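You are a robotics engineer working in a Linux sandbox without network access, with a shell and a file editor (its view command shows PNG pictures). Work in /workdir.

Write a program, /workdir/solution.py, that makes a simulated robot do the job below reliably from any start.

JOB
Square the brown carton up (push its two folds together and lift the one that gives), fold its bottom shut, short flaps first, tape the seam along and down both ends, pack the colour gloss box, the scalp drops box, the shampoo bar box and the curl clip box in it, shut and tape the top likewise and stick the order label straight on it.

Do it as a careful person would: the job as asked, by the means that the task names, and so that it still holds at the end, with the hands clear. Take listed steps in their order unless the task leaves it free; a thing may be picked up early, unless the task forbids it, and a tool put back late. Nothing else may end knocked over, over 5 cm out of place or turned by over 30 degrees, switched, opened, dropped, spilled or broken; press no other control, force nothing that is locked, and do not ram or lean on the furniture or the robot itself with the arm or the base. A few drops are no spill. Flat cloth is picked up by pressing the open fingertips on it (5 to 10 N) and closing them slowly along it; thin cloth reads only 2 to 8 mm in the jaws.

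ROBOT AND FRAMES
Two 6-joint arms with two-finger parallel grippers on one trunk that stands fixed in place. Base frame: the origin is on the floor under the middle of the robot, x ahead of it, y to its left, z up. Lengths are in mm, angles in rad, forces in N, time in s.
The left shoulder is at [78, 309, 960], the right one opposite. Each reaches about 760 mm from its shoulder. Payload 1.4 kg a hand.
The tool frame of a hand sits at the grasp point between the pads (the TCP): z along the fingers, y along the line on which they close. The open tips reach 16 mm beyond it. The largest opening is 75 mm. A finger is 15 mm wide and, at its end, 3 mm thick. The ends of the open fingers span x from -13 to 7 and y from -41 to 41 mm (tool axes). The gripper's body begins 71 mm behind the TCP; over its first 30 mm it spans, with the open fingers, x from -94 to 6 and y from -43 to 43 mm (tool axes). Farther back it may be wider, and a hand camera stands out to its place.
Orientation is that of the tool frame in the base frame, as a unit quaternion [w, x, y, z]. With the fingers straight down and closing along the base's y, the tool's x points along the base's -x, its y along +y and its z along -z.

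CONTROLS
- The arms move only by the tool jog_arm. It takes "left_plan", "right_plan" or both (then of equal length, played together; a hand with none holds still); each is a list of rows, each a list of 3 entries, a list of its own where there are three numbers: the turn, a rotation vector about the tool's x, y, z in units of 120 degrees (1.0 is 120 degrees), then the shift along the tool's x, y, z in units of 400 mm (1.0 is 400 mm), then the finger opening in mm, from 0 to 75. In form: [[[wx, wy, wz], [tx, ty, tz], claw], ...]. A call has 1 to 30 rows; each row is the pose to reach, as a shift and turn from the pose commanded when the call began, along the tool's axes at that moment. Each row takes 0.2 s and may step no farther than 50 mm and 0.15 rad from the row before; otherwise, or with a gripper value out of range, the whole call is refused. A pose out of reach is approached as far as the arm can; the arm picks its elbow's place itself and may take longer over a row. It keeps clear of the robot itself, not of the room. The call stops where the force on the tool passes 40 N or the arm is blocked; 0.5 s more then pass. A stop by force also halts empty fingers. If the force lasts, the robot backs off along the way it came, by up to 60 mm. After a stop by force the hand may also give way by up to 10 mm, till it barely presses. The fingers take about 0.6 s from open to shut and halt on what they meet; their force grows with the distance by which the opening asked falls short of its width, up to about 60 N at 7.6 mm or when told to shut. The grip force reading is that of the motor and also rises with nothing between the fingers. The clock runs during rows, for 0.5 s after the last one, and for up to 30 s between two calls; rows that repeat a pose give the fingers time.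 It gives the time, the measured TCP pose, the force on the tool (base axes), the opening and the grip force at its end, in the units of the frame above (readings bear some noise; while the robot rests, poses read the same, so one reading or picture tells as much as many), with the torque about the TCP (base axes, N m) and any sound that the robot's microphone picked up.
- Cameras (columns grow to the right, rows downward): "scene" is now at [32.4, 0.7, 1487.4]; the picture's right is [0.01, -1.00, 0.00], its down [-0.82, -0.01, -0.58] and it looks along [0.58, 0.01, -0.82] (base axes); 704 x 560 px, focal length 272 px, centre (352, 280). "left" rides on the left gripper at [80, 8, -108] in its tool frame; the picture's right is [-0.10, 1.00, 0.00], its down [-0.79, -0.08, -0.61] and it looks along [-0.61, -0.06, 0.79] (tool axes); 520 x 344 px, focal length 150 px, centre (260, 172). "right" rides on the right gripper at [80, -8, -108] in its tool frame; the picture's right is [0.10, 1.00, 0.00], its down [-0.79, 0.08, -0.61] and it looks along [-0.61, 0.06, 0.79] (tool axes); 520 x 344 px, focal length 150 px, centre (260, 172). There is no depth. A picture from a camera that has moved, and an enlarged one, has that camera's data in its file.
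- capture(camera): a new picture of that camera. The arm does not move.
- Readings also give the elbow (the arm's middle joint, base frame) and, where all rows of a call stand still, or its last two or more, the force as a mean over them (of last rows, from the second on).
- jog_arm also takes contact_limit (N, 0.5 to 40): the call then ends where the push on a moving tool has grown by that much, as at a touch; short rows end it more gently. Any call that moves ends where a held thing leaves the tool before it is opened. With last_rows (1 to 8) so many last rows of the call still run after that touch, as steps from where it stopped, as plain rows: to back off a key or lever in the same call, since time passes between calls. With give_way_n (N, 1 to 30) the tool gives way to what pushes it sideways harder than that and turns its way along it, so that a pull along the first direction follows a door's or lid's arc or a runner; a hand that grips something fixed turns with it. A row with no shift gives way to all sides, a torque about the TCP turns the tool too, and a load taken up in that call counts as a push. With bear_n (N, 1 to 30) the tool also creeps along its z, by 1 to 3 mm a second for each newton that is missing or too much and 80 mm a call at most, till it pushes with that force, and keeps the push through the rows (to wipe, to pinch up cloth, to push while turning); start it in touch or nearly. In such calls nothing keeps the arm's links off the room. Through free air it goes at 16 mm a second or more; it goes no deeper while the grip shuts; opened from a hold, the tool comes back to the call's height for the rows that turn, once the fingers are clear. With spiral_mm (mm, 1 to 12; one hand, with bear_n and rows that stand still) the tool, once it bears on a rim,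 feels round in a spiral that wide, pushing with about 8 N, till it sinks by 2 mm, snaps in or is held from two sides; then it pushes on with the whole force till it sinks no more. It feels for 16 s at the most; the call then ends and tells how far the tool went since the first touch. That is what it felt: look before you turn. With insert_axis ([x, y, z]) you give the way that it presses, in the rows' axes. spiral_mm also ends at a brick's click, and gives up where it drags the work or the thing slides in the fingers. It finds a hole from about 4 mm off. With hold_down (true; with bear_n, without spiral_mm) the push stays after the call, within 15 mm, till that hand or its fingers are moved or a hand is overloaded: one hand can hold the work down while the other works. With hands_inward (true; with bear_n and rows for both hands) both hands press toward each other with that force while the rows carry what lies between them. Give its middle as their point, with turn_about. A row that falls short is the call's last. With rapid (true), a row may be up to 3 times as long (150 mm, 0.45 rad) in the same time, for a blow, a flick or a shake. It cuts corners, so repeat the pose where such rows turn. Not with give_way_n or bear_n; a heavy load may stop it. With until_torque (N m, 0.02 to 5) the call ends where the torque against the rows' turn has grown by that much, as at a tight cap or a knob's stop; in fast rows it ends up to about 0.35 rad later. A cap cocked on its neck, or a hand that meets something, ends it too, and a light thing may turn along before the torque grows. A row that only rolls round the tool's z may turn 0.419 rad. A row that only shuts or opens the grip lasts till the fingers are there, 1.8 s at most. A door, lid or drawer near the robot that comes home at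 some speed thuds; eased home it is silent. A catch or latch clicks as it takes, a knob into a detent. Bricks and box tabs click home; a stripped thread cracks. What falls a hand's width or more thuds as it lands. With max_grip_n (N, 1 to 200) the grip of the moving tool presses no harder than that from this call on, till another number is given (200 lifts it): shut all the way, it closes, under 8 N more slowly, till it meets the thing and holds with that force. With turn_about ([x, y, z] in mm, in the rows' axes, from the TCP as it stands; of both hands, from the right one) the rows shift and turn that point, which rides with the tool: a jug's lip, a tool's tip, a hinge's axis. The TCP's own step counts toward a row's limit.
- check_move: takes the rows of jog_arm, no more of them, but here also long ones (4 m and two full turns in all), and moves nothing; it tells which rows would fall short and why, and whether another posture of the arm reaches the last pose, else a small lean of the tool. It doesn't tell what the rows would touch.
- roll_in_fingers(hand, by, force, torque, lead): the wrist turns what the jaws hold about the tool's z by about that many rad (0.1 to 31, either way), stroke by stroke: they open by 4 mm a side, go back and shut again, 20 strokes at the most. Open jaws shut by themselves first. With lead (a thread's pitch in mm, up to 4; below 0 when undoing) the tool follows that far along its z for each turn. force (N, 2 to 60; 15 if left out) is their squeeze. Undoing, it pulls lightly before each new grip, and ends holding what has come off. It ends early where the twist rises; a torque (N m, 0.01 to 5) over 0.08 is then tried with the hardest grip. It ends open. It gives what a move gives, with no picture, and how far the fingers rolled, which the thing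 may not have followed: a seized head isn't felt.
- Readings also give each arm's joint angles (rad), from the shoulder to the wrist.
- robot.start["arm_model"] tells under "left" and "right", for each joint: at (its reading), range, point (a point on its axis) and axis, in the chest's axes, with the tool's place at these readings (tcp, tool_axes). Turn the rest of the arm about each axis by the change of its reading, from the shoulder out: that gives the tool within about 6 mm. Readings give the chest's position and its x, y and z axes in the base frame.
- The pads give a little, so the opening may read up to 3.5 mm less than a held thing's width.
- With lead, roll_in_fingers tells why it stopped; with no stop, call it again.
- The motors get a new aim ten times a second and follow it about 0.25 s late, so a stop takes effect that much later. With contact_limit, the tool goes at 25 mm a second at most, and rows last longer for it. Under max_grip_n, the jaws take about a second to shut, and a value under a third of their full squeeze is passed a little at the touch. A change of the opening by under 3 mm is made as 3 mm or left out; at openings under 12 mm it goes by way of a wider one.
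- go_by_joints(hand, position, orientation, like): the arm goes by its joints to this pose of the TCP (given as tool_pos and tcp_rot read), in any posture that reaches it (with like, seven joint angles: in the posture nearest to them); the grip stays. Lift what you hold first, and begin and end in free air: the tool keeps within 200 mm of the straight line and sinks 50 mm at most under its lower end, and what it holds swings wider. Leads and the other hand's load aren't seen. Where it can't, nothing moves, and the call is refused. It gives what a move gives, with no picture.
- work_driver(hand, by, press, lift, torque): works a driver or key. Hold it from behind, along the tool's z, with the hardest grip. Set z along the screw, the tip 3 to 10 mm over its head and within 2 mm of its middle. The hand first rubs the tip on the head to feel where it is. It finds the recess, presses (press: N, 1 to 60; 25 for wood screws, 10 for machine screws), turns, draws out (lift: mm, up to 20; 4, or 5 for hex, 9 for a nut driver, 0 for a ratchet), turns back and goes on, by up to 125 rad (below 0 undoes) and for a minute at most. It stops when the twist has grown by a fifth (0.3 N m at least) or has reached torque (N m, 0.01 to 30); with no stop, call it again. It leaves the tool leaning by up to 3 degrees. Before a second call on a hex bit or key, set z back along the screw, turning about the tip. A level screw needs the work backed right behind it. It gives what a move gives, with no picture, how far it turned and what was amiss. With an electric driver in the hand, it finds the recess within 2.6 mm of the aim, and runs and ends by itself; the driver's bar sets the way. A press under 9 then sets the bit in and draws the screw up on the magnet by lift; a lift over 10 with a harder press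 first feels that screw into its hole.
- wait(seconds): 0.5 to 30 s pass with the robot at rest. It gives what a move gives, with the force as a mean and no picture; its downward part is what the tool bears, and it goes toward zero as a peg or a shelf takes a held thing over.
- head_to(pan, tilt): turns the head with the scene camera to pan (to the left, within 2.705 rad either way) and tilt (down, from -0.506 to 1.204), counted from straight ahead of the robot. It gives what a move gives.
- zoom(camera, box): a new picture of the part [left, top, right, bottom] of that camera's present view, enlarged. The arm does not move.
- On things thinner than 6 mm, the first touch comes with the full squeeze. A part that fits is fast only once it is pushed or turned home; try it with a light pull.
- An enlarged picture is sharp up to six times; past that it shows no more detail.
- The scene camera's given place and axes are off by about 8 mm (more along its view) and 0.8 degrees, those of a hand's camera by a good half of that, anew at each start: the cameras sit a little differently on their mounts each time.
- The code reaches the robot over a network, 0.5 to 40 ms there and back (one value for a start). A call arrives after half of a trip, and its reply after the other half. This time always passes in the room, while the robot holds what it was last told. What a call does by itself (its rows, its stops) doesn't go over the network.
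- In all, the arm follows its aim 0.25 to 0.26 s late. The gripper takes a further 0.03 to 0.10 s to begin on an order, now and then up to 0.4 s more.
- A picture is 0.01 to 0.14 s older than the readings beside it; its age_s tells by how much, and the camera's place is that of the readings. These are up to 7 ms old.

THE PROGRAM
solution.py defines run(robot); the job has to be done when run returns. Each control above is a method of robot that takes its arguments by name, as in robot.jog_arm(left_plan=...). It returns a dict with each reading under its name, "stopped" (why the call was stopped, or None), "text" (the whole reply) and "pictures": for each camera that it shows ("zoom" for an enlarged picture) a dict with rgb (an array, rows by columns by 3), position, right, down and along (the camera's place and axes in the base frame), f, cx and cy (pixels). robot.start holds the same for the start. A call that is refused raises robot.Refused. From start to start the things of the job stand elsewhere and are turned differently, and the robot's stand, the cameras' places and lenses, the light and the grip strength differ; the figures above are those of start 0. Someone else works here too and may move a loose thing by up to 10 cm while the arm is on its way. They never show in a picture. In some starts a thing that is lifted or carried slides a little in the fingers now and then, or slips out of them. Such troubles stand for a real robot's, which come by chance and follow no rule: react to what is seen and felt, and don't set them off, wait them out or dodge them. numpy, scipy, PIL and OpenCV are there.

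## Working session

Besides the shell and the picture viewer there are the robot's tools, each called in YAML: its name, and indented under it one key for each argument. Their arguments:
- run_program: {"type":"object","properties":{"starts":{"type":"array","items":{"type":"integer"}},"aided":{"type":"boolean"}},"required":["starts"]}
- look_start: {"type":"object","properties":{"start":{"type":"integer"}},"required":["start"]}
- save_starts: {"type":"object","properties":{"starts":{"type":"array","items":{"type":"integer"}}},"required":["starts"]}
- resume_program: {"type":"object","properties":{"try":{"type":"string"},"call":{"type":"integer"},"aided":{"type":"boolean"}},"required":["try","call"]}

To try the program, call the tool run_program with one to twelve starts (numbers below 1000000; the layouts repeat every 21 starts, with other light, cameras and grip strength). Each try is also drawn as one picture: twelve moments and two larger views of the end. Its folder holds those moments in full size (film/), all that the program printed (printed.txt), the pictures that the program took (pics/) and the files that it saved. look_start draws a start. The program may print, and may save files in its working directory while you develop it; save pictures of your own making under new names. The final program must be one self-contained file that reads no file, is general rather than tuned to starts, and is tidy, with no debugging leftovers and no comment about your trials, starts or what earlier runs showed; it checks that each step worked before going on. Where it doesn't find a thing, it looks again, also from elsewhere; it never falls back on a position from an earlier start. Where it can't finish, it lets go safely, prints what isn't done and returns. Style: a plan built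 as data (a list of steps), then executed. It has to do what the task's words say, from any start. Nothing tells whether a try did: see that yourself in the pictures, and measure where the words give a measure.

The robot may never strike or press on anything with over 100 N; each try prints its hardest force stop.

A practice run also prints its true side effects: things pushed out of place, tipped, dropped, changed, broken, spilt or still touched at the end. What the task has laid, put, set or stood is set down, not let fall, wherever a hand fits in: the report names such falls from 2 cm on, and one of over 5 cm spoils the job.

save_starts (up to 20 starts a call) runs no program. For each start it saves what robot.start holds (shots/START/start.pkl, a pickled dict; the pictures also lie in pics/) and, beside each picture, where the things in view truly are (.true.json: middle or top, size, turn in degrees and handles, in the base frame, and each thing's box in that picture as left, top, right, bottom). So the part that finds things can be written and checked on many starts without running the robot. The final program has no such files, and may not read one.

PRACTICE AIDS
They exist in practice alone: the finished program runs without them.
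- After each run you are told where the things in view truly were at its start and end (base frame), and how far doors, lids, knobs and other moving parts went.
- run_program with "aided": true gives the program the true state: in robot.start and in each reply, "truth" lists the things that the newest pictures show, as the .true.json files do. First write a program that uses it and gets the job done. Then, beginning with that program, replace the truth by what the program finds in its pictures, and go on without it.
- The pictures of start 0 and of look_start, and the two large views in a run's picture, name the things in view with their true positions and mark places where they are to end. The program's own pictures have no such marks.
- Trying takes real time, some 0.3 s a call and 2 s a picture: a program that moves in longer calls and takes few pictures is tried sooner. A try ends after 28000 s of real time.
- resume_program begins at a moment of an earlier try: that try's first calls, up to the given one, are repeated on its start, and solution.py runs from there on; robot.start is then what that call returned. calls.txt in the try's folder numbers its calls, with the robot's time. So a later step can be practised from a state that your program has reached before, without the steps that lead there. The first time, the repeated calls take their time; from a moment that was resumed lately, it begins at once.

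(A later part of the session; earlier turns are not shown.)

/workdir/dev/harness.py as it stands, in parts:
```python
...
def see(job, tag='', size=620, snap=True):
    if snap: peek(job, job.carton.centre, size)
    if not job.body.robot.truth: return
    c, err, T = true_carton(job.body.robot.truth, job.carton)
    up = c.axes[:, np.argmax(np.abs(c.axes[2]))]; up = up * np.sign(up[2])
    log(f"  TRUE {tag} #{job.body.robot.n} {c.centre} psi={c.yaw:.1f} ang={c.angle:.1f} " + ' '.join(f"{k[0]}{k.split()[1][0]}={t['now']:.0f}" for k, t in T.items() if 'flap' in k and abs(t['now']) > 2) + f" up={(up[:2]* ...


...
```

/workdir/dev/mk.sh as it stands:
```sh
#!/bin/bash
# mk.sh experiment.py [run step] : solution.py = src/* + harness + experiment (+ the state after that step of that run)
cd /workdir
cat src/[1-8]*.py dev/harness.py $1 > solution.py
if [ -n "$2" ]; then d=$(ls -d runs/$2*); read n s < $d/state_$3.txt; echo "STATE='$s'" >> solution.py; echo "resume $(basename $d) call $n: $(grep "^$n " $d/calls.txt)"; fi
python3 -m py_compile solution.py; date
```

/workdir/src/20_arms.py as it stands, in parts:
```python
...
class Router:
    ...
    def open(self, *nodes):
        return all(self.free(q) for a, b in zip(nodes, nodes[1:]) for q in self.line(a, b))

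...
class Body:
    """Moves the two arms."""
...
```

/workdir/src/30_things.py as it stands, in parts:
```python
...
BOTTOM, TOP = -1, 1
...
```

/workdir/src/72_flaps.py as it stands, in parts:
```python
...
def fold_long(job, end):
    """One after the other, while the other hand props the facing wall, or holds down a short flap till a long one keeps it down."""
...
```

View /workdir/runs/079_start12/film.png

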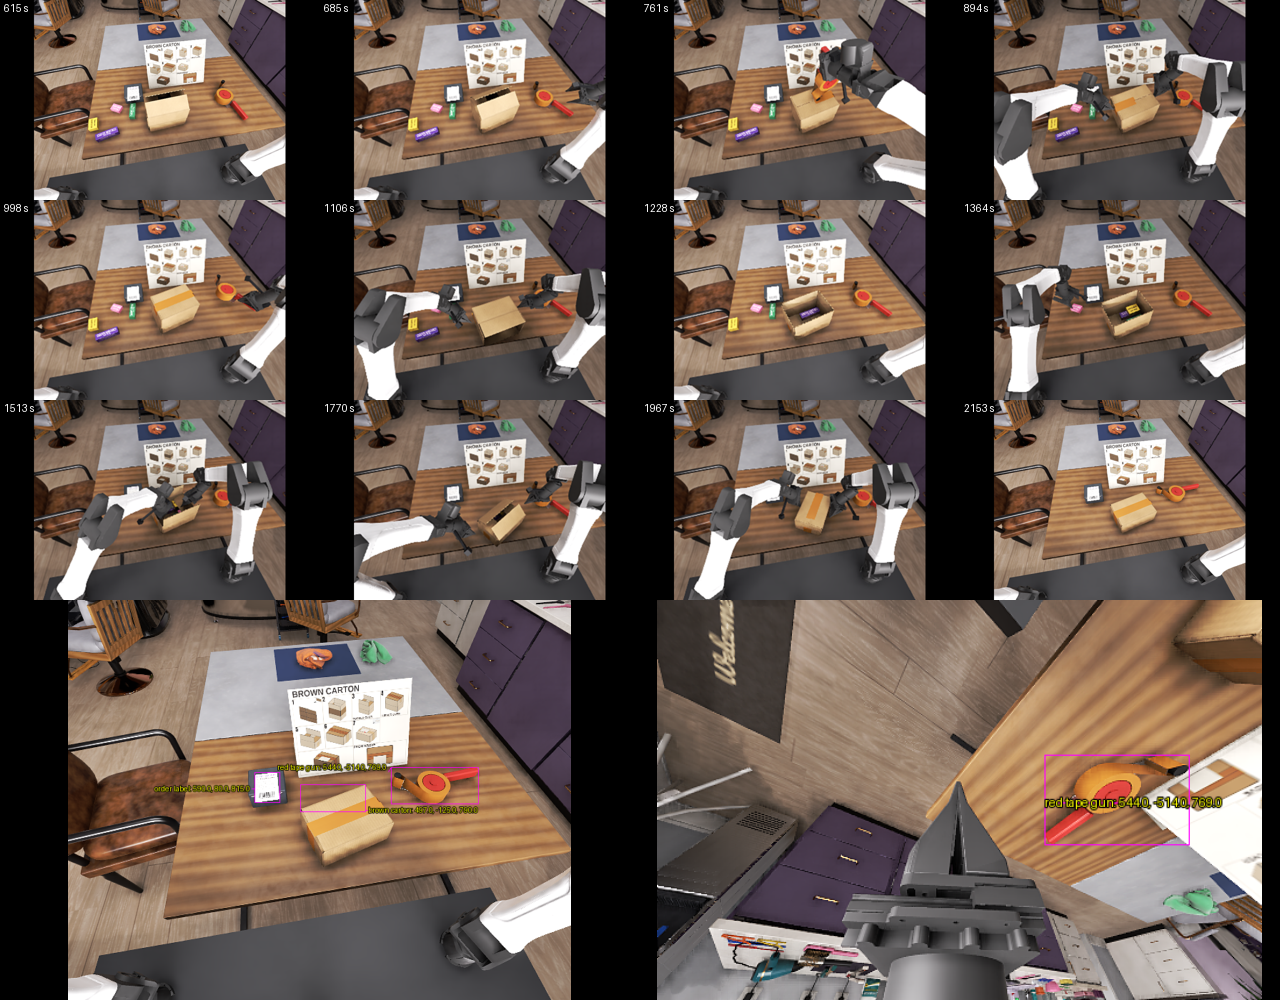

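```bash
cd /workdir && awk '/#840 /{p=1} /#870 /{if(c++>1)p=0} p' runs/079_start12/out.txt | cut -c1-230 | head -40; echo; awk '/#804 /{p=1} /#840 /{p=0} p' runs/079_start12/out.txt | grep trace | cut -c1-200 | awk 'NR%2==0'
```

```text
  seen #840 [ 416.5 -148.2  789.8] psi=-73.7 ang=87.4 fb=90 rb=90 rt=89 bb=90 bt=50 lb=90 lt=86 s=[0.58, 0.58, 0.58, 0.58, 0.58] moved=[-1.7 -0.1] 0.3
  TRUE  #840 [ 420.5 -147.8  790. ] psi=-73.3 ang=87.4  up=[0. 0.] n=2
aim 0.91 [('l', 1.0, [0.37, -0.64, -0.67], [0.87, 0.5, -0.0]), ('r', np.float64(0.91), [0.0, 0.41, -0.91], [-1.0, 0.0, -0.0])]
aim 0.58 [('l', np.float64(0.58), [0.13, -0.73, -0.67], [-0.45, 0.56, -0.7]), ('r', 1.0, [0.0, 0.0, -1.0], [-0.5, 0.87, 0.0])]
fold {'left': Touch(key=('front', 1), angle=90, push=np.float64(7.0), radius=55.0, aside=0.0), 'right': Touch(key=('back', 1), angle=0, push=0.5, radius=-14, aside=0.0)}
  near #849 t=1650.3 l tip=[ 331.2 -173.4  886.6] e=[-0.7  2.4 -4.5] re=[0.7 0.4 0.1] w=0.0
  near #849 t=1650.3 r tip=[ 500.3 -119.2  823.2] e=[-1.2 -0.8 -1.8] re=[-0.2  0.1  0.1] w=0.0
  ?? near #849 l e=[-0.7  2.4 -4.5] p=[ 325.3 -163.2  897.5] q=[1.11, 0.54, 1.82, -0.04, 1.62, -1.53] dq=[ 0.1 -0.2 -0.2 -0.4  0.  -0.1] cmd=[-0.5  1.4  1.3  1.2  1.3  0.6] apart=35 trunk=44
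  trace l [ 342.2 -175.5  889.5] e=[-5.1 -2.9 -2.3] o=[3.6 2.  1.6] r [ 500.1 -117.5  823.3] e=[ 5.   2.7 -1.7] o=[-3.5 -1.9  1.2]
  trace l [ 352.  -176.3  892.6] e=[-3.9 -4.9  1.2] o=[6.4 5.5 0.7] r [ 500.3 -118.5  823.4] e=[ 5.   1.6 -1.7] o=[-7.  -3.   2.3]
  trace l [ 405.  -142.2  888.3] e=[39.1 26.9 -1.2] o=[-16.8 -10.7   1.3] r [ 466.6 -125.8  823. ] e=[-26.9  -5.3  -1.9] o=[11.8  0.6  3.7]
  trace l [ 392.7 -149.6  890.4] e=[19.1 17.1  5.2] o=[-16.  -12.   -1.3] r [ 469.1 -125.4  828. ] e=[-23.4  -4.7   3.1] o=[19.8  2.7  1.1]
  trace l [ 397.8 -151.4  886.6] e=[18.  13.5  7. ] o=[-15.8 -11.8  -3.4] r [ 483.  -123.4  824.8] e=[-9.9 -2.7 -0.2] o=[19.7  3.4  0.9]
  trace l [ 402.3 -150.5  884.2] e=[17.  13.  10.9] o=[-15.2 -11.5  -6. ] r [ 492.6 -120.3  830.5] e=[-0.8  0.2  5.6] o=[19.5  3.2 -2.9]
  trace l [ 409.4 -151.5  878.9] e=[19.7 10.9 12.6] o=[-15.3 -10.1  -7.9] r [ 494.4 -120.1  821.6] e=[ 0.8  0.4 -3.2] o=[19.   2.9 -0.7]
  trace l [ 412.5 -153.9  873.2] e=[19.4  7.8 14.6] o=[-15.4  -8.3  -9.6] r [ 497.4 -119.6  823.5] e=[ 3.6  0.9 -1.4] o=[16.4  2.2  0.3]
  trace l [ 411.1 -151.4  847.9] e=[14.7  8.7 -2. ] o=[-16.8  -9.4  -5.4] r [ 504.  -118.8  820.6] e=[ 9.8  1.6 -4.4] o=[9.6 1.1 3.4]
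  trace l [ 411.8 -151.2  847.5] e=[10.6  6.5  5.3] o=[-16.5  -9.5  -6.2] r [ 500.8 -118.5  825.6] e=[6.3 1.8 0.7] o=[ 5.2 -0.2  2.9]
  trace l [ 410.5 -150.4  845.8] e=[9.5 7.2 3.7] o=[-16.1 -10.1  -6.1] r [ 496.  -120.2  825.2] e=[1.5 0.1 0.3] o=[ 4.1 -0.2  2.7]
  seen #870 [ 350.  -181.2  789.8] psi=-57.1 ang=88.3 fb=90 ft=37 rb=90 rt=89 bb=90 bt=52 lb=90 lt=86 s=[0.19, 0.58, 0.58, 0.58, 0.58] moved=[-66.4 -33. ] 16.6
  TRUE  #870 [ 354.4 -181.5  790. ] psi=-56.7 ang=88.6 ft=37 lt=87 up=[-0.  0.] n=5
aim 0.34 [('l', np.float64(0.34), [0.72, -0.49, -0.5], [-0.66, -0.23, -0.72]), ('r', np.float64(0.86), [0.16, -0.13, -0.98], [-0.48, 0.85, -0.2])]
aim 1.0 [('l', 1.0, [0.2, -0.35, -0.91], [-0.87, -0.5, -0.0]), ('r', 1.0, [0.16, 0.13, -0.98], [-0.5, 0.86, 0.04])]
fold {'left': Touch(key=('back', 1), angle=0, push=0.5, radius=-14, aside=0.0), 'right': Touch(key=('front', 1), angle=90, push=np.float64(7.0), radius=55.0, aside=0.0)}
  ??  #876 r e=[1.4 0.1 5.2] p=[ 294.3 -218.5  916.2] q=[0.08, -0.22, 2.31, 0.85, 1.45, 1.14] dq=[ 0.1  1.4 -0.   0.1  0.1  0.1] cmd=[ 0.5 -0.5  0.6 -1.  -0.9 -0.5] apart=86 trunk=134
  near #879 t=1716.0 l tip=[ 422.4 -130.   819.1] e=[-1.3  0.4 -4.3] re=[0.2 0.2 0.1] w=0.0
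  near #879 t=1716.0 r tip=[ 305.8 -210.   886.5] e=[0.4 0.  0.3] re=[-0.  -0.1  0.1] w=0.0
  ?? near #879 l e=[-1.3  0.4 -4.3] p=[ 419.2 -124.4  833.8] q=[0.73, 1.01, 1.01, 0.73, 1.44, 1.28] dq=[-0.1 -0.2 -0.6  0.5  0.  -0.1] cmd=[ 0.   1.4 -1.5  1.5  0.9 -0.7] apart=68 trunk=120
  trace l [ 419.  -132.2  822.2] e=[ 1.1  2.  -1.3] o=[-0.8 -1.4  0.9] r [ 317.1 -203.2  876. ] e=[ 1.6  0.1 -0.5] o=[-1.1 -0.   0.3]
  trace l [ 419.9 -131.5  821.5] e=[ 2.1  2.6 -1.9] o=[-2.3 -3.2  2.2] r [ 322.4 -198.7  869.4] e=[ 2.1  1.1 -0.6] o=[-2.6 -0.8  0.8]
  trace l [ 418.8 -131.9  822.7] e=[ 1.   2.3 -0.7] o=[-3.  -4.8  2.7] r [ 325.4 -196.6  862.8] e=[1.4 0.5 0.1] o=[-3.6 -1.2  0.7]
  trace l [ 418.8 -132.6  823.6] e=[0.9 1.4 0.2] o=[-3.6 -5.8  2.6] r [ 328.1 -195.5  855.3] e=[ 0.  -1.2  0.2] o=[-3.6 -0.3  0.5]
  trace l [ 418.2 -133.5  823.9] e=[0.3 0.5 0.5] o=[-3.8 -6.1  2.2] r [ 330.5 -193.2  847.4] e=[-1.3 -1.5  0.2] o=[-2.7  0.7  0.4]
  trace l [ 418.2 -133.5  823.9] e=[0.3 0.5 0.5] o=[-4.  -6.5  1.9] r [ 331.8 -193.1  841. ] e=[-1.9 -2.8  0.8] o=[-1.4  2.7 -0.1]
  trace l [ 418.5 -133.9  824.1] e=[0.6 0.2 0.6] o=[-4.4 -6.6  1.4] r [ 332.3 -192.8  841.2] e=[-1.4 -2.4  1. ] o=[-0.4  4.3 -0.8]
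MISHAP tlong the long flaps do not fold # 891
  seen #903 [ 349.7 -181.4  789.8] psi=-57.1 ang=88.4 fb=90 ft=52 rb=90 rt=89 bb=90 bt=51 lb=90 lt=86 s=[0.61, 0.61, 0.62, 0.62, 0.61] moved=[-0.4 -0.2] 0.0
  TRUE  #903 [ 354.1 -181.5  790. ] psi=-56.9 ang=88.6 ft=52 lt=88 up=[ 0. -0.] n=5
== tlong done #903 t=1749.2 cpu=59.7
  seen #904 [ 349.7 -181.4  789.8] psi=-57.1 ang=88.4 fb=90 ft=52 rb=90 rt=89 bb=90 bt=51 lb=90 lt=86 s=[0.62, 0.61, 0.61, 0.38] moved=[0. 0.] 0.0

  trace l [ 503.6 -111.5  890. ] e=[0.  0.8 0.1] o=[-0.1  0.  -0.9] r [ 404.  -217.1  846.8] e=[-0.2 -0.8 -2.4] o=[0.5 1.9 1.7]
  trace l [ 504.7 -110.   887.7] e=[ 1.2  2.4 -2.2] o=[ 0.7 -0.7  2.2] r [ 406.5 -216.1  828.2] e=[ 2.4 -0.3 -3.9] o=[-0.7  2.1  6.6]
  trace l [ 498.8 -115.   894.2] e=[ 2.  -0.6  4.2] o=[ 0.4  0.8 -0.3] r [ 406.8 -217.1  828.6] e=[1.7 0.6 4.8] o=[-4.1  1.6  0.3]
  trace l [ 472.1 -122.7  889.2] e=[-8.  -3.3  1.1] o=[ 7.2  4.5 -3.3] r [ 406.  -217.8  826.9] e=[ 0.8 -0.1  3.1] o=[-5.1  1.2 -3.8]
  trace l [ 466.3 -125.6  882.6] e=[ 1.8  3.  -0.8] o=[ 5.4  1.8 -4. ] r [ 406.1 -217.7  826.2] e=[ 1.  -0.   2.4] o=[-6.3  1.  -7.5]
  trace l [ 462.3 -129.3  875.8] e=[10.   7.4  1.5] o=[-5.2 -5.7 -2.5] r [ 406.4 -217.4  826.4] e=[1.3 0.2 2.6] o=[ -8.    1.3 -10.9]
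  trace l [ 435.8 -141.6  842.6] e=[ -7.3  -1.2 -17. ] o=[ 4.5 -4.9 11.7] r [ 406.1 -217.4  826.1] e=[0.9 0.3 2.3] o=[ -9.2   0.9 -14.2]
  trace l [ 437.9 -139.   841.4] e=[-1.9  2.2 -1.3] o=[ 7.7 -7.4 13.8] r [ 406.3 -217.8  825.9] e=[ 1.  -0.3  2. ] o=[-10.5   0.8 -17. ]
  trace l [ 438.3 -140.2  841.1] e=[-1.4  0.9 -0.8] o=[ 9.7 -8.7 14.2] r [ 405.6 -217.4  825.6] e=[0.3 0.1 1.7] o=[ -9.7   0.6 -17.5]
```

```bash
cd /workdir && cat > dev/x22.py <<'E'
JOB=[]
_mv=Body.move
def mv(self,*a,**k):
    ok=_mv(self,*a,**k)
    if JOB and k.get('hold')==1 and k.get('step')==5 and self.robot.n>845 and len(JOB)<7:
        JOB.append(1); see(JOB[0],'stage',420); self.robot.capture(camera='right'); see(JOB[0],'r',snap=False)
    return ok
Body.move=mv
def watched(job):
    JOB.append(job)
    fold_long(job,TOP)
STEPS=[('tshort',fold_short,TOP),('tlong',watched)]
E
dev/mk.sh dev/x22.py 079_start12 tshort; cat dev/last.sh
```

```text
resume 079_start12 call 800: 800 1532.2 s zoom
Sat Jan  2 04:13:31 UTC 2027
#!/bin/bash
# usage: last.sh ncols scale [first count] ; montage of zooms of last run
d=$(ls -d /workdir/runs/*/ | tail -1); [ -n "$RUN" ] && d=/workdir/runs/$RUN/
python3 - "$d" "$@" <<'PY'
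import sys,glob,os
from PIL import Image, ImageDraw
d=sys.argv[1]; n=int(sys.argv[2]); s=float(sys.argv[3])
fs=sorted(glob.glob(d+'pics/*zoom.png'))
if len(sys.argv)>4:
    a=int(sys.argv[4]); fs=fs[a:]
    if len(sys.argv)>5: fs=fs[:int(sys.argv[5])]
w=int(704*s); h=max(int(w*Image.open(f).height/Image.open(f).width) for f in fs)
W=Image.new('RGB',(w*n,h*((len(fs)+n-1)//n)))
for j,f in enumerate(fs):
    im=Image.open(f).convert("RGB"); im=im.rotate(180) if im.width==520 and os.environ.get("FLIP") else im; im=im.resize((w,int(im.height*w/im.width)),Image.LANCZOS); ImageDraw.Draw(im).text((3,3),f.split('/')[-1][:-9],fill=(0,255,255))
    W.paste(im,(w*(j%n),h*(j//n)))
W.save('/workdir/v/a.png'); print(d,len(fs))
PY
```

resume_program:
  try: "079_start12"
  call: 800
  aided: true

```text
start 12: the program ran to its end; ended at 1724 s after 105 calls; force stops 0; side effects: none; picture: runs/080_start12/film.png
truly, at the start (base frame, mm): brown carton middle [440.0, -145.0, 742.0], turned -90.0 degrees; colour gloss box middle [359.0, 245.0, 758.0], turned 14.0 degrees; brown carton inside top [398.0, -145.0, 818.0], turned -90.0 degrees; scalp drops box middle [491.0, 96.0, 758.0], turned 84.0 degrees; shampoo bar box middle [310.0, 81.0, 755.0], turned -53.0 degrees; curl clip box middle [533.0, 201.0, 752.0], turned -28.0 degrees; order label middle [590.0, 80.0, 815.0], turned -90.0 degrees; brown carton left bottom flap middle [358.0, -110.0, 748.0], turned to 0.0 degrees (shut 90.0, open 0.0); brown carton front bottom flap middle [354.0, -145.0, 742.0], turned to 0.0 degrees (shut 90.0, open 0.0); brown carton left wall middle [440.0, -110.0, 748.0], turned to 2.0 degrees (shut 90.0, open 0.0); brown carton back bottom flap middle [354.0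, -295.0, 751.0], turned to 0.0 degrees (shut 90.0, open 0.0); brown carton left top flap middle [522.0, -110.0, 748.0], turned to 0.0 degrees (shut 90.0, open 0.0); brown carton front top flap middle [526.0, -145.0, 742.0], turned to 0.0 degrees (shut 90.0, open 0.0); brown carton back wall middle [440.0, -295.0, 751.0], turned to 178.0 degrees (shut 90.0, open 0.0); brown carton back top flap middle [526.0, -295.0, 751.0], turned to 0.0 degrees (shut 90.0, open 0.0); label feeder middle [616.0, 80.0, 777.0], turned -90.0 degrees
truly, at the end (base frame, mm): brown carton middle [294.0, -227.0, 790.0], turned 123.0 degrees; colour gloss box middle [414.0, -197.0, 765.0], turned 30.0 degrees; shampoo bar box middle [425.0, -212.0, 798.0], turned 30.0 degrees; curl clip box middle [363.0, -247.0, 796.0], turned -149.0 degrees; order label middle [590.0, 80.0, 815.0], turned -90.0 degrees; brown carton front top flap middle [319.0, -210.0, 862.0], turned to 51.7 degrees (shut 90.0, open 0.0); brown carton back wall middle [421.0, -140.0, 790.0], turned to 91.4 degrees (shut 90.0, open 0.0); brown carton back top flap middle [396.0, -157.0, 861.0], turned to 52.7 degrees (shut 90.0, open 0.0); brown carton back bottom flap middle [389.0, -161.0, 742.0], turned to 90.0 degrees (shut 90.0, open 0.0); brown carton right top flap middle [318.0, -121.0, 833.0], turned to 92.1 degrees (shut 90.0, open 0.0); brown carton left top flap middle [397.0, -246.0, 835.0], turned to 88.1 degrees (shut 90.0, open 0.0); brown carton right wall middle [297.0, -89.0, 790.0], turned to 88.6 degrees (shut 90.0, open 0.0); brown carton left bottom flap middle [397.0, -246.0, 745.0], turned to 89.7 degrees (shut 90.0, open 0.0); brown carton left wall middle [419.0, -277.0, 790.0], turned to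 88.6 degrees (shut 90.0, open 0.0); label feeder middle [616.0, 80.0, 777.0], turned -90.0 degrees; carton leaflet middle [769.0, -240.0, 873.0], turned -90.0 degrees
truly, parts that move: brown carton left bottom flap turns from 90 (shut) to 0 (open) degrees: 0 at the start, 0 to 89.9 on the way, 89.7 at the end; brown carton front bottom flap turns from 90 (shut) to 0 (open) degrees: 0 at the start, 0 to 90 on the way, 90 at the end; brown carton left wall turns from 90 (shut) to 0 (open) degrees: 2 at the start, 2 to 88.6 on the way, 88.6 at the end; brown carton back bottom flap turns from 90 (shut) to 0 (open) degrees: 0 at the start, 0 to 90.2 on the way, 90 at the end; brown carton left top flap turns from 90 (shut) to 0 (open) degrees: 0 at the start, 0 to 105.1 on the way, 88.1 at the end; brown carton front top flap turns from 90 (shut) to 0 (open) degrees: 0 at the start, 0 to 90.3 on the way, 51.7 at the end; brown carton back wall turns from 90 (shut) to 0 (open) degrees: 178 at the start, 91.4 to 178 on the way, 91.4 at the end; brown carton back top flap turns from 90 (shut) to 0 (open) degrees: 0 at the start, -0.3 to 90.4 on the way, 52.7 at the end
failed in tlong
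```

```bash
cd /workdir; grep "TRUE stage\|TRUE r " runs/080_start12/out.txt | cut -c1-160; dev/last.sh 3 0.55 2 6
```

```text
  TRUE stage #853 [ 416.3 -150.   790. ] psi=-73.0 ang=87.6 ft=6 bt=51 rt=92 lt=85 lb=90 up=[-0.  0.] n=9
  TRUE r #854 [ 416.3 -150.   790. ] psi=-73.1 ang=87.6 ft=6 bt=51 bb=90 rt=92 lt=85 rb=90 lb=90 up=[0. 0.] n=11
  TRUE stage #856 [ 415.5 -150.1  790. ] psi=-72.7 ang=88.1 ft=16 bt=51 bb=90 lt=86 rt=92 lb=90 rb=90 up=[0. 0.] n=11
  TRUE r #857 [ 415.5 -150.1  790. ] psi=-72.7 ang=88.1 ft=16 bt=51 bb=90 lt=86 rt=92 lb=90 rb=90 up=[0. 0.] n=11
  TRUE stage #859 [ 387.  -161.5  790. ] psi=-69.0 ang=88.5 bt=52 rt=92 ft=21 bb=90 lt=86 lb=90 rb=90 up=[-0. -0.] n=11
  TRUE r #860 [ 386.6 -161.5  790. ] psi=-69.0 ang=88.5 bt=51 rt=92 ft=21 bb=90 lt=86 lb=90 rb=90 up=[-0. -0.] n=11
  TRUE stage #862 [ 378.5 -166.9  790. ] psi=-64.9 ang=88.5 bt=51 rt=92 ft=20 lt=86 bb=90 lb=90 up=[ 0. -0.] n=11
  TRUE r #863 [ 378.5 -166.9  790. ] psi=-64.9 ang=88.5 bt=51 rt=92 ft=20 lt=86 bb=90 lb=90 up=[ 0. -0.] n=11
  TRUE stage #865 [ 378.1 -168.3  790. ] psi=-64.7 ang=88.5 bt=51 rt=92 ft=23 lt=86 bb=90 lb=90 up=[-0.1 -0. ] n=11
  TRUE r #866 [ 378.  -168.2  790. ] psi=-64.7 ang=88.5 bt=51 rt=92 ft=23 lt=86 lb=90 rb=90 fb=90 up=[ 0. -0.] n=11
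  TRUE stage #868 [ 377.7 -171.3  790. ] psi=-64.1 ang=88.6 bt=51 rt=92 ft=28 lt=86 rb=90 lb=90 fb=90 up=[-0. -0.] n=11
  TRUE r #869 [ 377.7 -171.3  790. ] psi=-64.0 ang=88.6 bt=51 rt=92 ft=28 lt=86 rb=90 lb=90 up=[-0.1  0. ] n=10
/workdir/runs/080_start12/ 6
```

View /workdir/v/a.png

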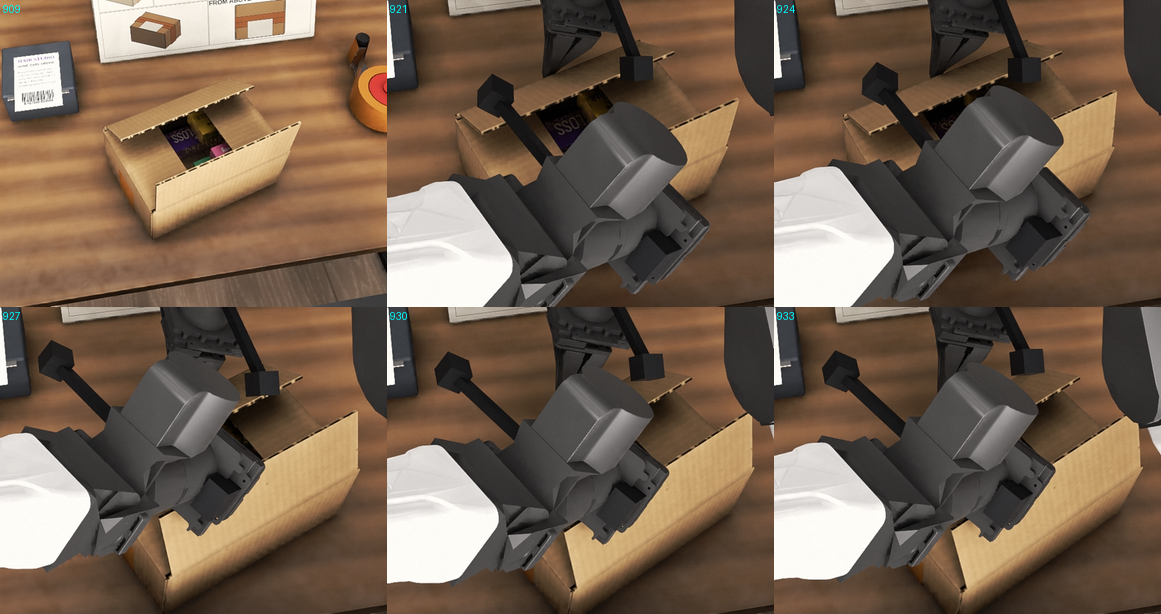

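```bash
cd /workdir && awk '/== short/{p=1} /== long/{p=0} p' runs/074_start12/out.txt | grep "aim\|^fold\|trace\|TRUE" | cut -c1-170; awk '/#804 /{p=1} /#840 /{p=0} p' runs/079_start12/out.txt | grep "aim"
```

```text
aim 0.41 [('l', np.float64(0.68), [-0.0, -0.41, -0.91], [0.87, 0.46, -0.2]), ('r', np.float64(0.41), [-0.06, 0.58, -0.81], [-0.85, 0.39, 0.35])]
aim -0.0 [('l', -0.0, [0.06, -0.86, -0.5], [-0.47, 0.42, -0.78]), ('r', 1.0, [0.21, -0.0, -0.98], [-0.49, 0.87, -0.1])]
aim 0.45 [('l', np.float64(0.45), [0.39, -0.44, -0.81], [0.09, 0.89, -0.44]), ('r', np.float64(0.46), [-0.29, 0.51, -0.81], [0.08, 0.86, 0.51])]
```

```bash
cd /workdir && grep "aim\|^fold\|trace\|TRUE" runs/074_start12/out.txt | head -42 | cut -c1-150
```

```text
  TRUE  #229 [ 429.1 -104.1  864. ] psi=104.0 ang=87.9 rb=89 bb=-3 lb=89 up=[-0.  0.] n=2
aim -0.0 [('l', 1.0, [0.39, -0.44, -0.81], [-0.84, -0.53, -0.12]), ('r', -0.0, [0.0, 0.0, -1.0], [0.0, 1.0, 0.0])]
aim -0.13 [('l', np.float64(-0.13), [0.13, -0.73, -0.67], [-0.54, -0.62, 0.57]), ('r', 1.0, [0.21, -0.0, -0.98], [-0.98, -0.0, -0.21])]
aim 0.55 [('l', np.float64(0.55), [0.37, -0.64, -0.67], [-0.33, 0.58, -0.74]), ('r', 0.61, [0.35, 0.2, -0.91], [0.83, -0.52, 0.2])]
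aim 1.0 [('l', 1.0, [0.72, -0.49, -0.5], [0.23, 0.84, -0.49]), ('r', 1.0, [0.2, 0.35, -0.91], [0.04, -0.94, -0.35])]
fold {'left': Touch(key=('front', -1), angle=0, push=0.5, radius=-14, aside=0.0), 'right': Touch(key=('back', -1), angle=90, push=np.float64(7.0), rad
  trace l [ 345.3 -123.1  895.5] e=[-0.6  0.1 -2.2] o=[ 0.4 -0.1  1.6] r [499.4 -87.1 972.4] e=[-0.4 -1.3  3.5] o=[ 0.3  0.9 -2.5]
  trace l [ 348.  -120.8  896.6] e=[ 2.   2.3 -1.2] o=[-1.  -1.7  2.4] r [489.4 -91.3 967.3] e=[-1.9 -3.4 -0.2] o=[ 1.6  3.3 -2.3]
  trace l [ 347.  -120.7  896.1] e=[ 1.   2.4 -1.6] o=[-1.7 -3.4  3.5] r [487.1 -88.6 966.5] e=[3.6 1.  1.5] o=[-0.9  2.6 -3.4]
  trace l [ 346.5 -120.9  897.6] e=[0.6 2.1 0. ] o=[-2.1 -4.9  3.5] r [477.5 -89.6 959.4] e=[ 1.5  1.8 -1.7] o=[-1.9  1.3 -2.2]
  trace l [ 347.1 -120.4  896.1] e=[ 1.   2.5 -1.5] o=[-2.8 -6.6  4.5] r [471.8 -94.8 953. ] e=[ 2.5 -1.6 -2.9] o=[-3.7  2.4 -0.2]
  trace l [ 347.  -121.1  898. ] e=[1.  1.8 0.4] o=[-3.5 -7.9  4.2] r [457.2 -95.6 947. ] e=[-5.8 -0.9 -2.7] o=[0.4 3.1 1.7]
  trace l [ 347.2 -126.2  899.3] e=[ 1.2 -3.2  1.6] o=[-4.4 -5.7  3. ] r [454.1 -96.  941.6] e=[-3.8 -0.1 -1.1] o=[3.1 3.1 2.4]
  trace l [ 347.5 -126.8  901.5] e=[ 1.4 -3.7  3.7] o=[-5.4 -3.1  0.5] r [451.  -96.8 932.3] e=[-2.9  0.1 -2.7] o=[5.1 3.1 4.3]
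  trace l [ 345.3 -125.1  899.5] e=[-0.8 -1.9  1.7] o=[-4.8 -1.8 -0.7] r [450.1 -98.5 926.3] e=[-1.2 -1.  -0.5] o=[6.  3.8 4.6]
  trace l [ 344.8 -123.6  898. ] e=[-1.2 -0.5  0.2] o=[-4.  -1.4 -0.8] r [448.  -97.9 915. ] e=[-1.9 -0.1 -3.2] o=[7.3 3.9 6.9]
  trace l [ 344.  -123.5  896.7] e=[-2.  -0.3 -1.1] o=[-2.6 -1.2 -0. ] r [449.2 -99.7 916.1] e=[-0.6 -1.8  0.6] o=[7.7 5.1 6.5]
  trace l [ 344.1 -123.8  897.4] e=[-1.9 -0.6 -0.4] o=[-1.3 -0.8  0.3] r [448.2 -97.8 916.1] e=[-1.6  0.1  0.6] o=[8.8 5.1 6.1]
  TRUE  #266 [ 429.9 -105.8  864. ] psi=99.2 ang=89.1 rb=89 bb=51 lb=89 up=[-0.  0.] n=2
aim 0.95 [('l', 1.0, [0.57, -0.48, -0.67], [0.78, 0.57, 0.25]), ('r', 0.95, [0.16, 0.13, -0.98], [-0.86, 0.5, -0.07])]
aim 0.46 [('l', np.float64(0.46), [0.06, -0.86, -0.5], [-0.47, 0.42, -0.78]), ('r', 1.0, [0.21, -0.0, -0.98], [-0.98, -0.0, -0.21])]
fold {'left': Touch(key=('front', -1), angle=90, push=np.float64(7.0), radius=55.0, aside=0.0), 'right': Touch(key=('back', -1), angle=0, push=0.5, ra
  trace l [ 353.  -116.5  965.4] e=[-0.2  0.8  0.3] o=[ 0.1 -0.6 -0.2] r [513.  -91.3 897.1] e=[ 3.5  2.6 -1.8] o=[-2.4 -1.8  1.3]
  trace l [ 362.2 -116.5  965.2] e=[0.  0.6 0.5] o=[ 0.1 -1.  -0.6] r [510.7 -94.3 898.5] e=[ 1.1 -0.3 -0.4] o=[-3.2 -1.6  1.5]
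  trace l [ 369.9 -116.8  958.9] e=[-0.7  0.1 -4. ] o=[ 0.6 -1.1  2.2] r [508.5 -94.3 898.5] e=[-1.  -0.3 -0.4] o=[-2.5 -1.3  1.8]
  trace l [ 373.1 -112.9  948.5] e=[ -4.7   2.9 -10.3] o=[ 3.9 -3.1  9.4] r [504.5 -95.  896.1] e=[-4.7 -1.  -2.7] o=[ 0.7 -0.6  3.7]
  trace l [ 381.  -111.3  945.2] e=[-3.5  3.3 -8.1] o=[ 6.3 -5.3 15.1] r [509.  -96.  896.6] e=[-0.2 -1.8 -2.2] o=[0.9 0.6 5.3]
  trace l [ 386.  -111.1  938.7] e=[-4.1  2.4 -8.1] o=[ 7.7 -5.9 17.5] r [508.9 -95.4 897.1] e=[-0.4 -1.3 -1.7] o=[1.2 1.5 6.4]
  trace l [ 392.7 -109.9  933.2] e=[-2.6  2.4 -6.5] o=[ 7.6 -6.  17.5] r [509.4 -95.  899.4] e=[ 0.2 -0.9  0.6] o=[1.1 2.1 6. ]
  trace l [ 397.1 -108.4  928.6] e=[-5.4  0.8 -4.4] o=[ 9.3 -5.4 16.9] r [509.7 -94.7 903.6] e=[ 0.3 -0.6  4.7] o=[0.8 2.6 2.7]
  trace l [ 401.9 -108.5  920.4] e=[-6.5 -2.2 -5.6] o=[11.  -3.1 16.4] r [514.9 -92.7 904.6] e=[5.2 1.2 5.7] o=[-2.8  1.8 -1.3]
  trace l [ 407.6 -108.   917.6] e=[-4.4 -3.4 -0.8] o=[12.7 -0.6 15.4] r [515.9 -92.6 903.7] e=[6.  1.3 4.8] o=[-7.   0.9 -4.6]
  trace l [ 409.  -107.4  918. ] e=[-3.1 -2.7  0.6] o=[14.1  1.2 14.2] r [516.2 -92.5 904.5] e=[6.  1.3 5.4] o=[-11.2  -0.   -8.4]
  trace l [ 409.8 -107.3  918.3] e=[-2.3 -2.5  0.9] o=[15.   2.8 12.9] r [515.1 -91.7 904.2] e=[4.6 2.  5.1] o=[-14.4  -1.4 -12. ]
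  TRUE  #301 [ 427.7 -101.5  864. ] psi=94.7 ang=87.8 fb=52 rb=89 bb=51 lb=89 up=[-0.  0.] n=2
  TRUE  #302 [ 427.7 -101.5  864. ] psi=94.7 ang=87.8 fb=52 rb=89 bb=51 lb=89 up=[-0.  0.] n=2
aim 1.0 [('l', 1.0, [-0.0, -0.41, -0.91], [-0.5, -0.79, 0.35]), ('r', 1.0, [0.2, 0.35, -0.91], [-0.04, 0.94, 0.35])]
aim 1.0 [('l', 1.0, [-0.0, -0.41, -0.91], [-0.5, -0.79, 0.35]), ('r', 1.0, [0.2, 0.35, -0.91], [-0.04, 0.94, 0.35])]
  TRUE  #313 [ 424. -148.  864.] psi=104.6 ang=87.4 fb=53 rb=90 bb=52 lb=89 up=[0. 0.] n=11
```

```bash
cd /workdir && python3 - <<'E'
import json
L=[json.loads(l) for l in open('runs/079_start12/truth.jsonl')]
seen={}
for r in L:
    for t in r['truth'] or []: seen[t['name']]=(r['n'],t)
for k,(n,t) in seen.items():
    if 'flap' not in k and 'wall' not in k and 'box' not in k: print(n,{a:b for a,b in t.items() if a not in('box',)})
E
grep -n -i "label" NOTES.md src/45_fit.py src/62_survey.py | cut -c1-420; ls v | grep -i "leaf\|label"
```

```text
1100 {'name': 'brown carton', 'centre': [497.0, -125.0, 790.0], 'size': [220.0, 96.0, 4.0], 'yaw': -75.0, 'tilt': 90, 'foot_top_z': [742.0, 838.0]}
904 {'name': 'brown carton inside', 'top': [355.0, -183.0, 748.0], 'size': [208.0, 138.0], 'yaw': 123.0}
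1100 {'name': 'order label', 'centre': [590.0, 80.0, 815.0], 'size': [76.0, 114.0, 0.0], 'yaw': -90.0, 'tilt': 0, 'foot_top_z': [814.0, 816.0]}
1100 {'name': 'red tape gun', 'centre': [544.0, -514.0, 769.0], 'size': [307.0, 125.0, 58.0], 'yaw': 95.0, 'tilt': 0, 'foot_top_z': [740.0, 798.0], 'handles': [[569.0, -606.0, 769.0]]}
919 {'name': 'label feeder', 'centre': [616.0, 80.0, 777.0], 'size': [120.0, 118.0, 75.0], 'yaw': -90.0, 'tilt': 0, 'foot_top_z': [740.0, 815.0]}
999 {'name': 'carton leaflet', 'centre': [769.0, -240.0, 873.0], 'size': [420.0, 193.0, 265.0], 'yaw': -90.0, 'tilt': 0, 'foot_top_z': [740.0, 1005.0]}
src/45_fit.py:230:    LABEL: Kind((114, 76, 0.8), white, 0.9, TABLE + 74.6),
src/45_fit.py:231:    "label feeder": Kind((118, 120, 75)),
src/62_survey.py:68:    for name in (LABEL, GUN, *BOXES):
src/62_survey.py:71:    job.things["label feeder"] = KINDS["label feeder"].at(*job.things[LABEL].at(26, 0, 0)[:2], job.things[LABEL].yaw)
```

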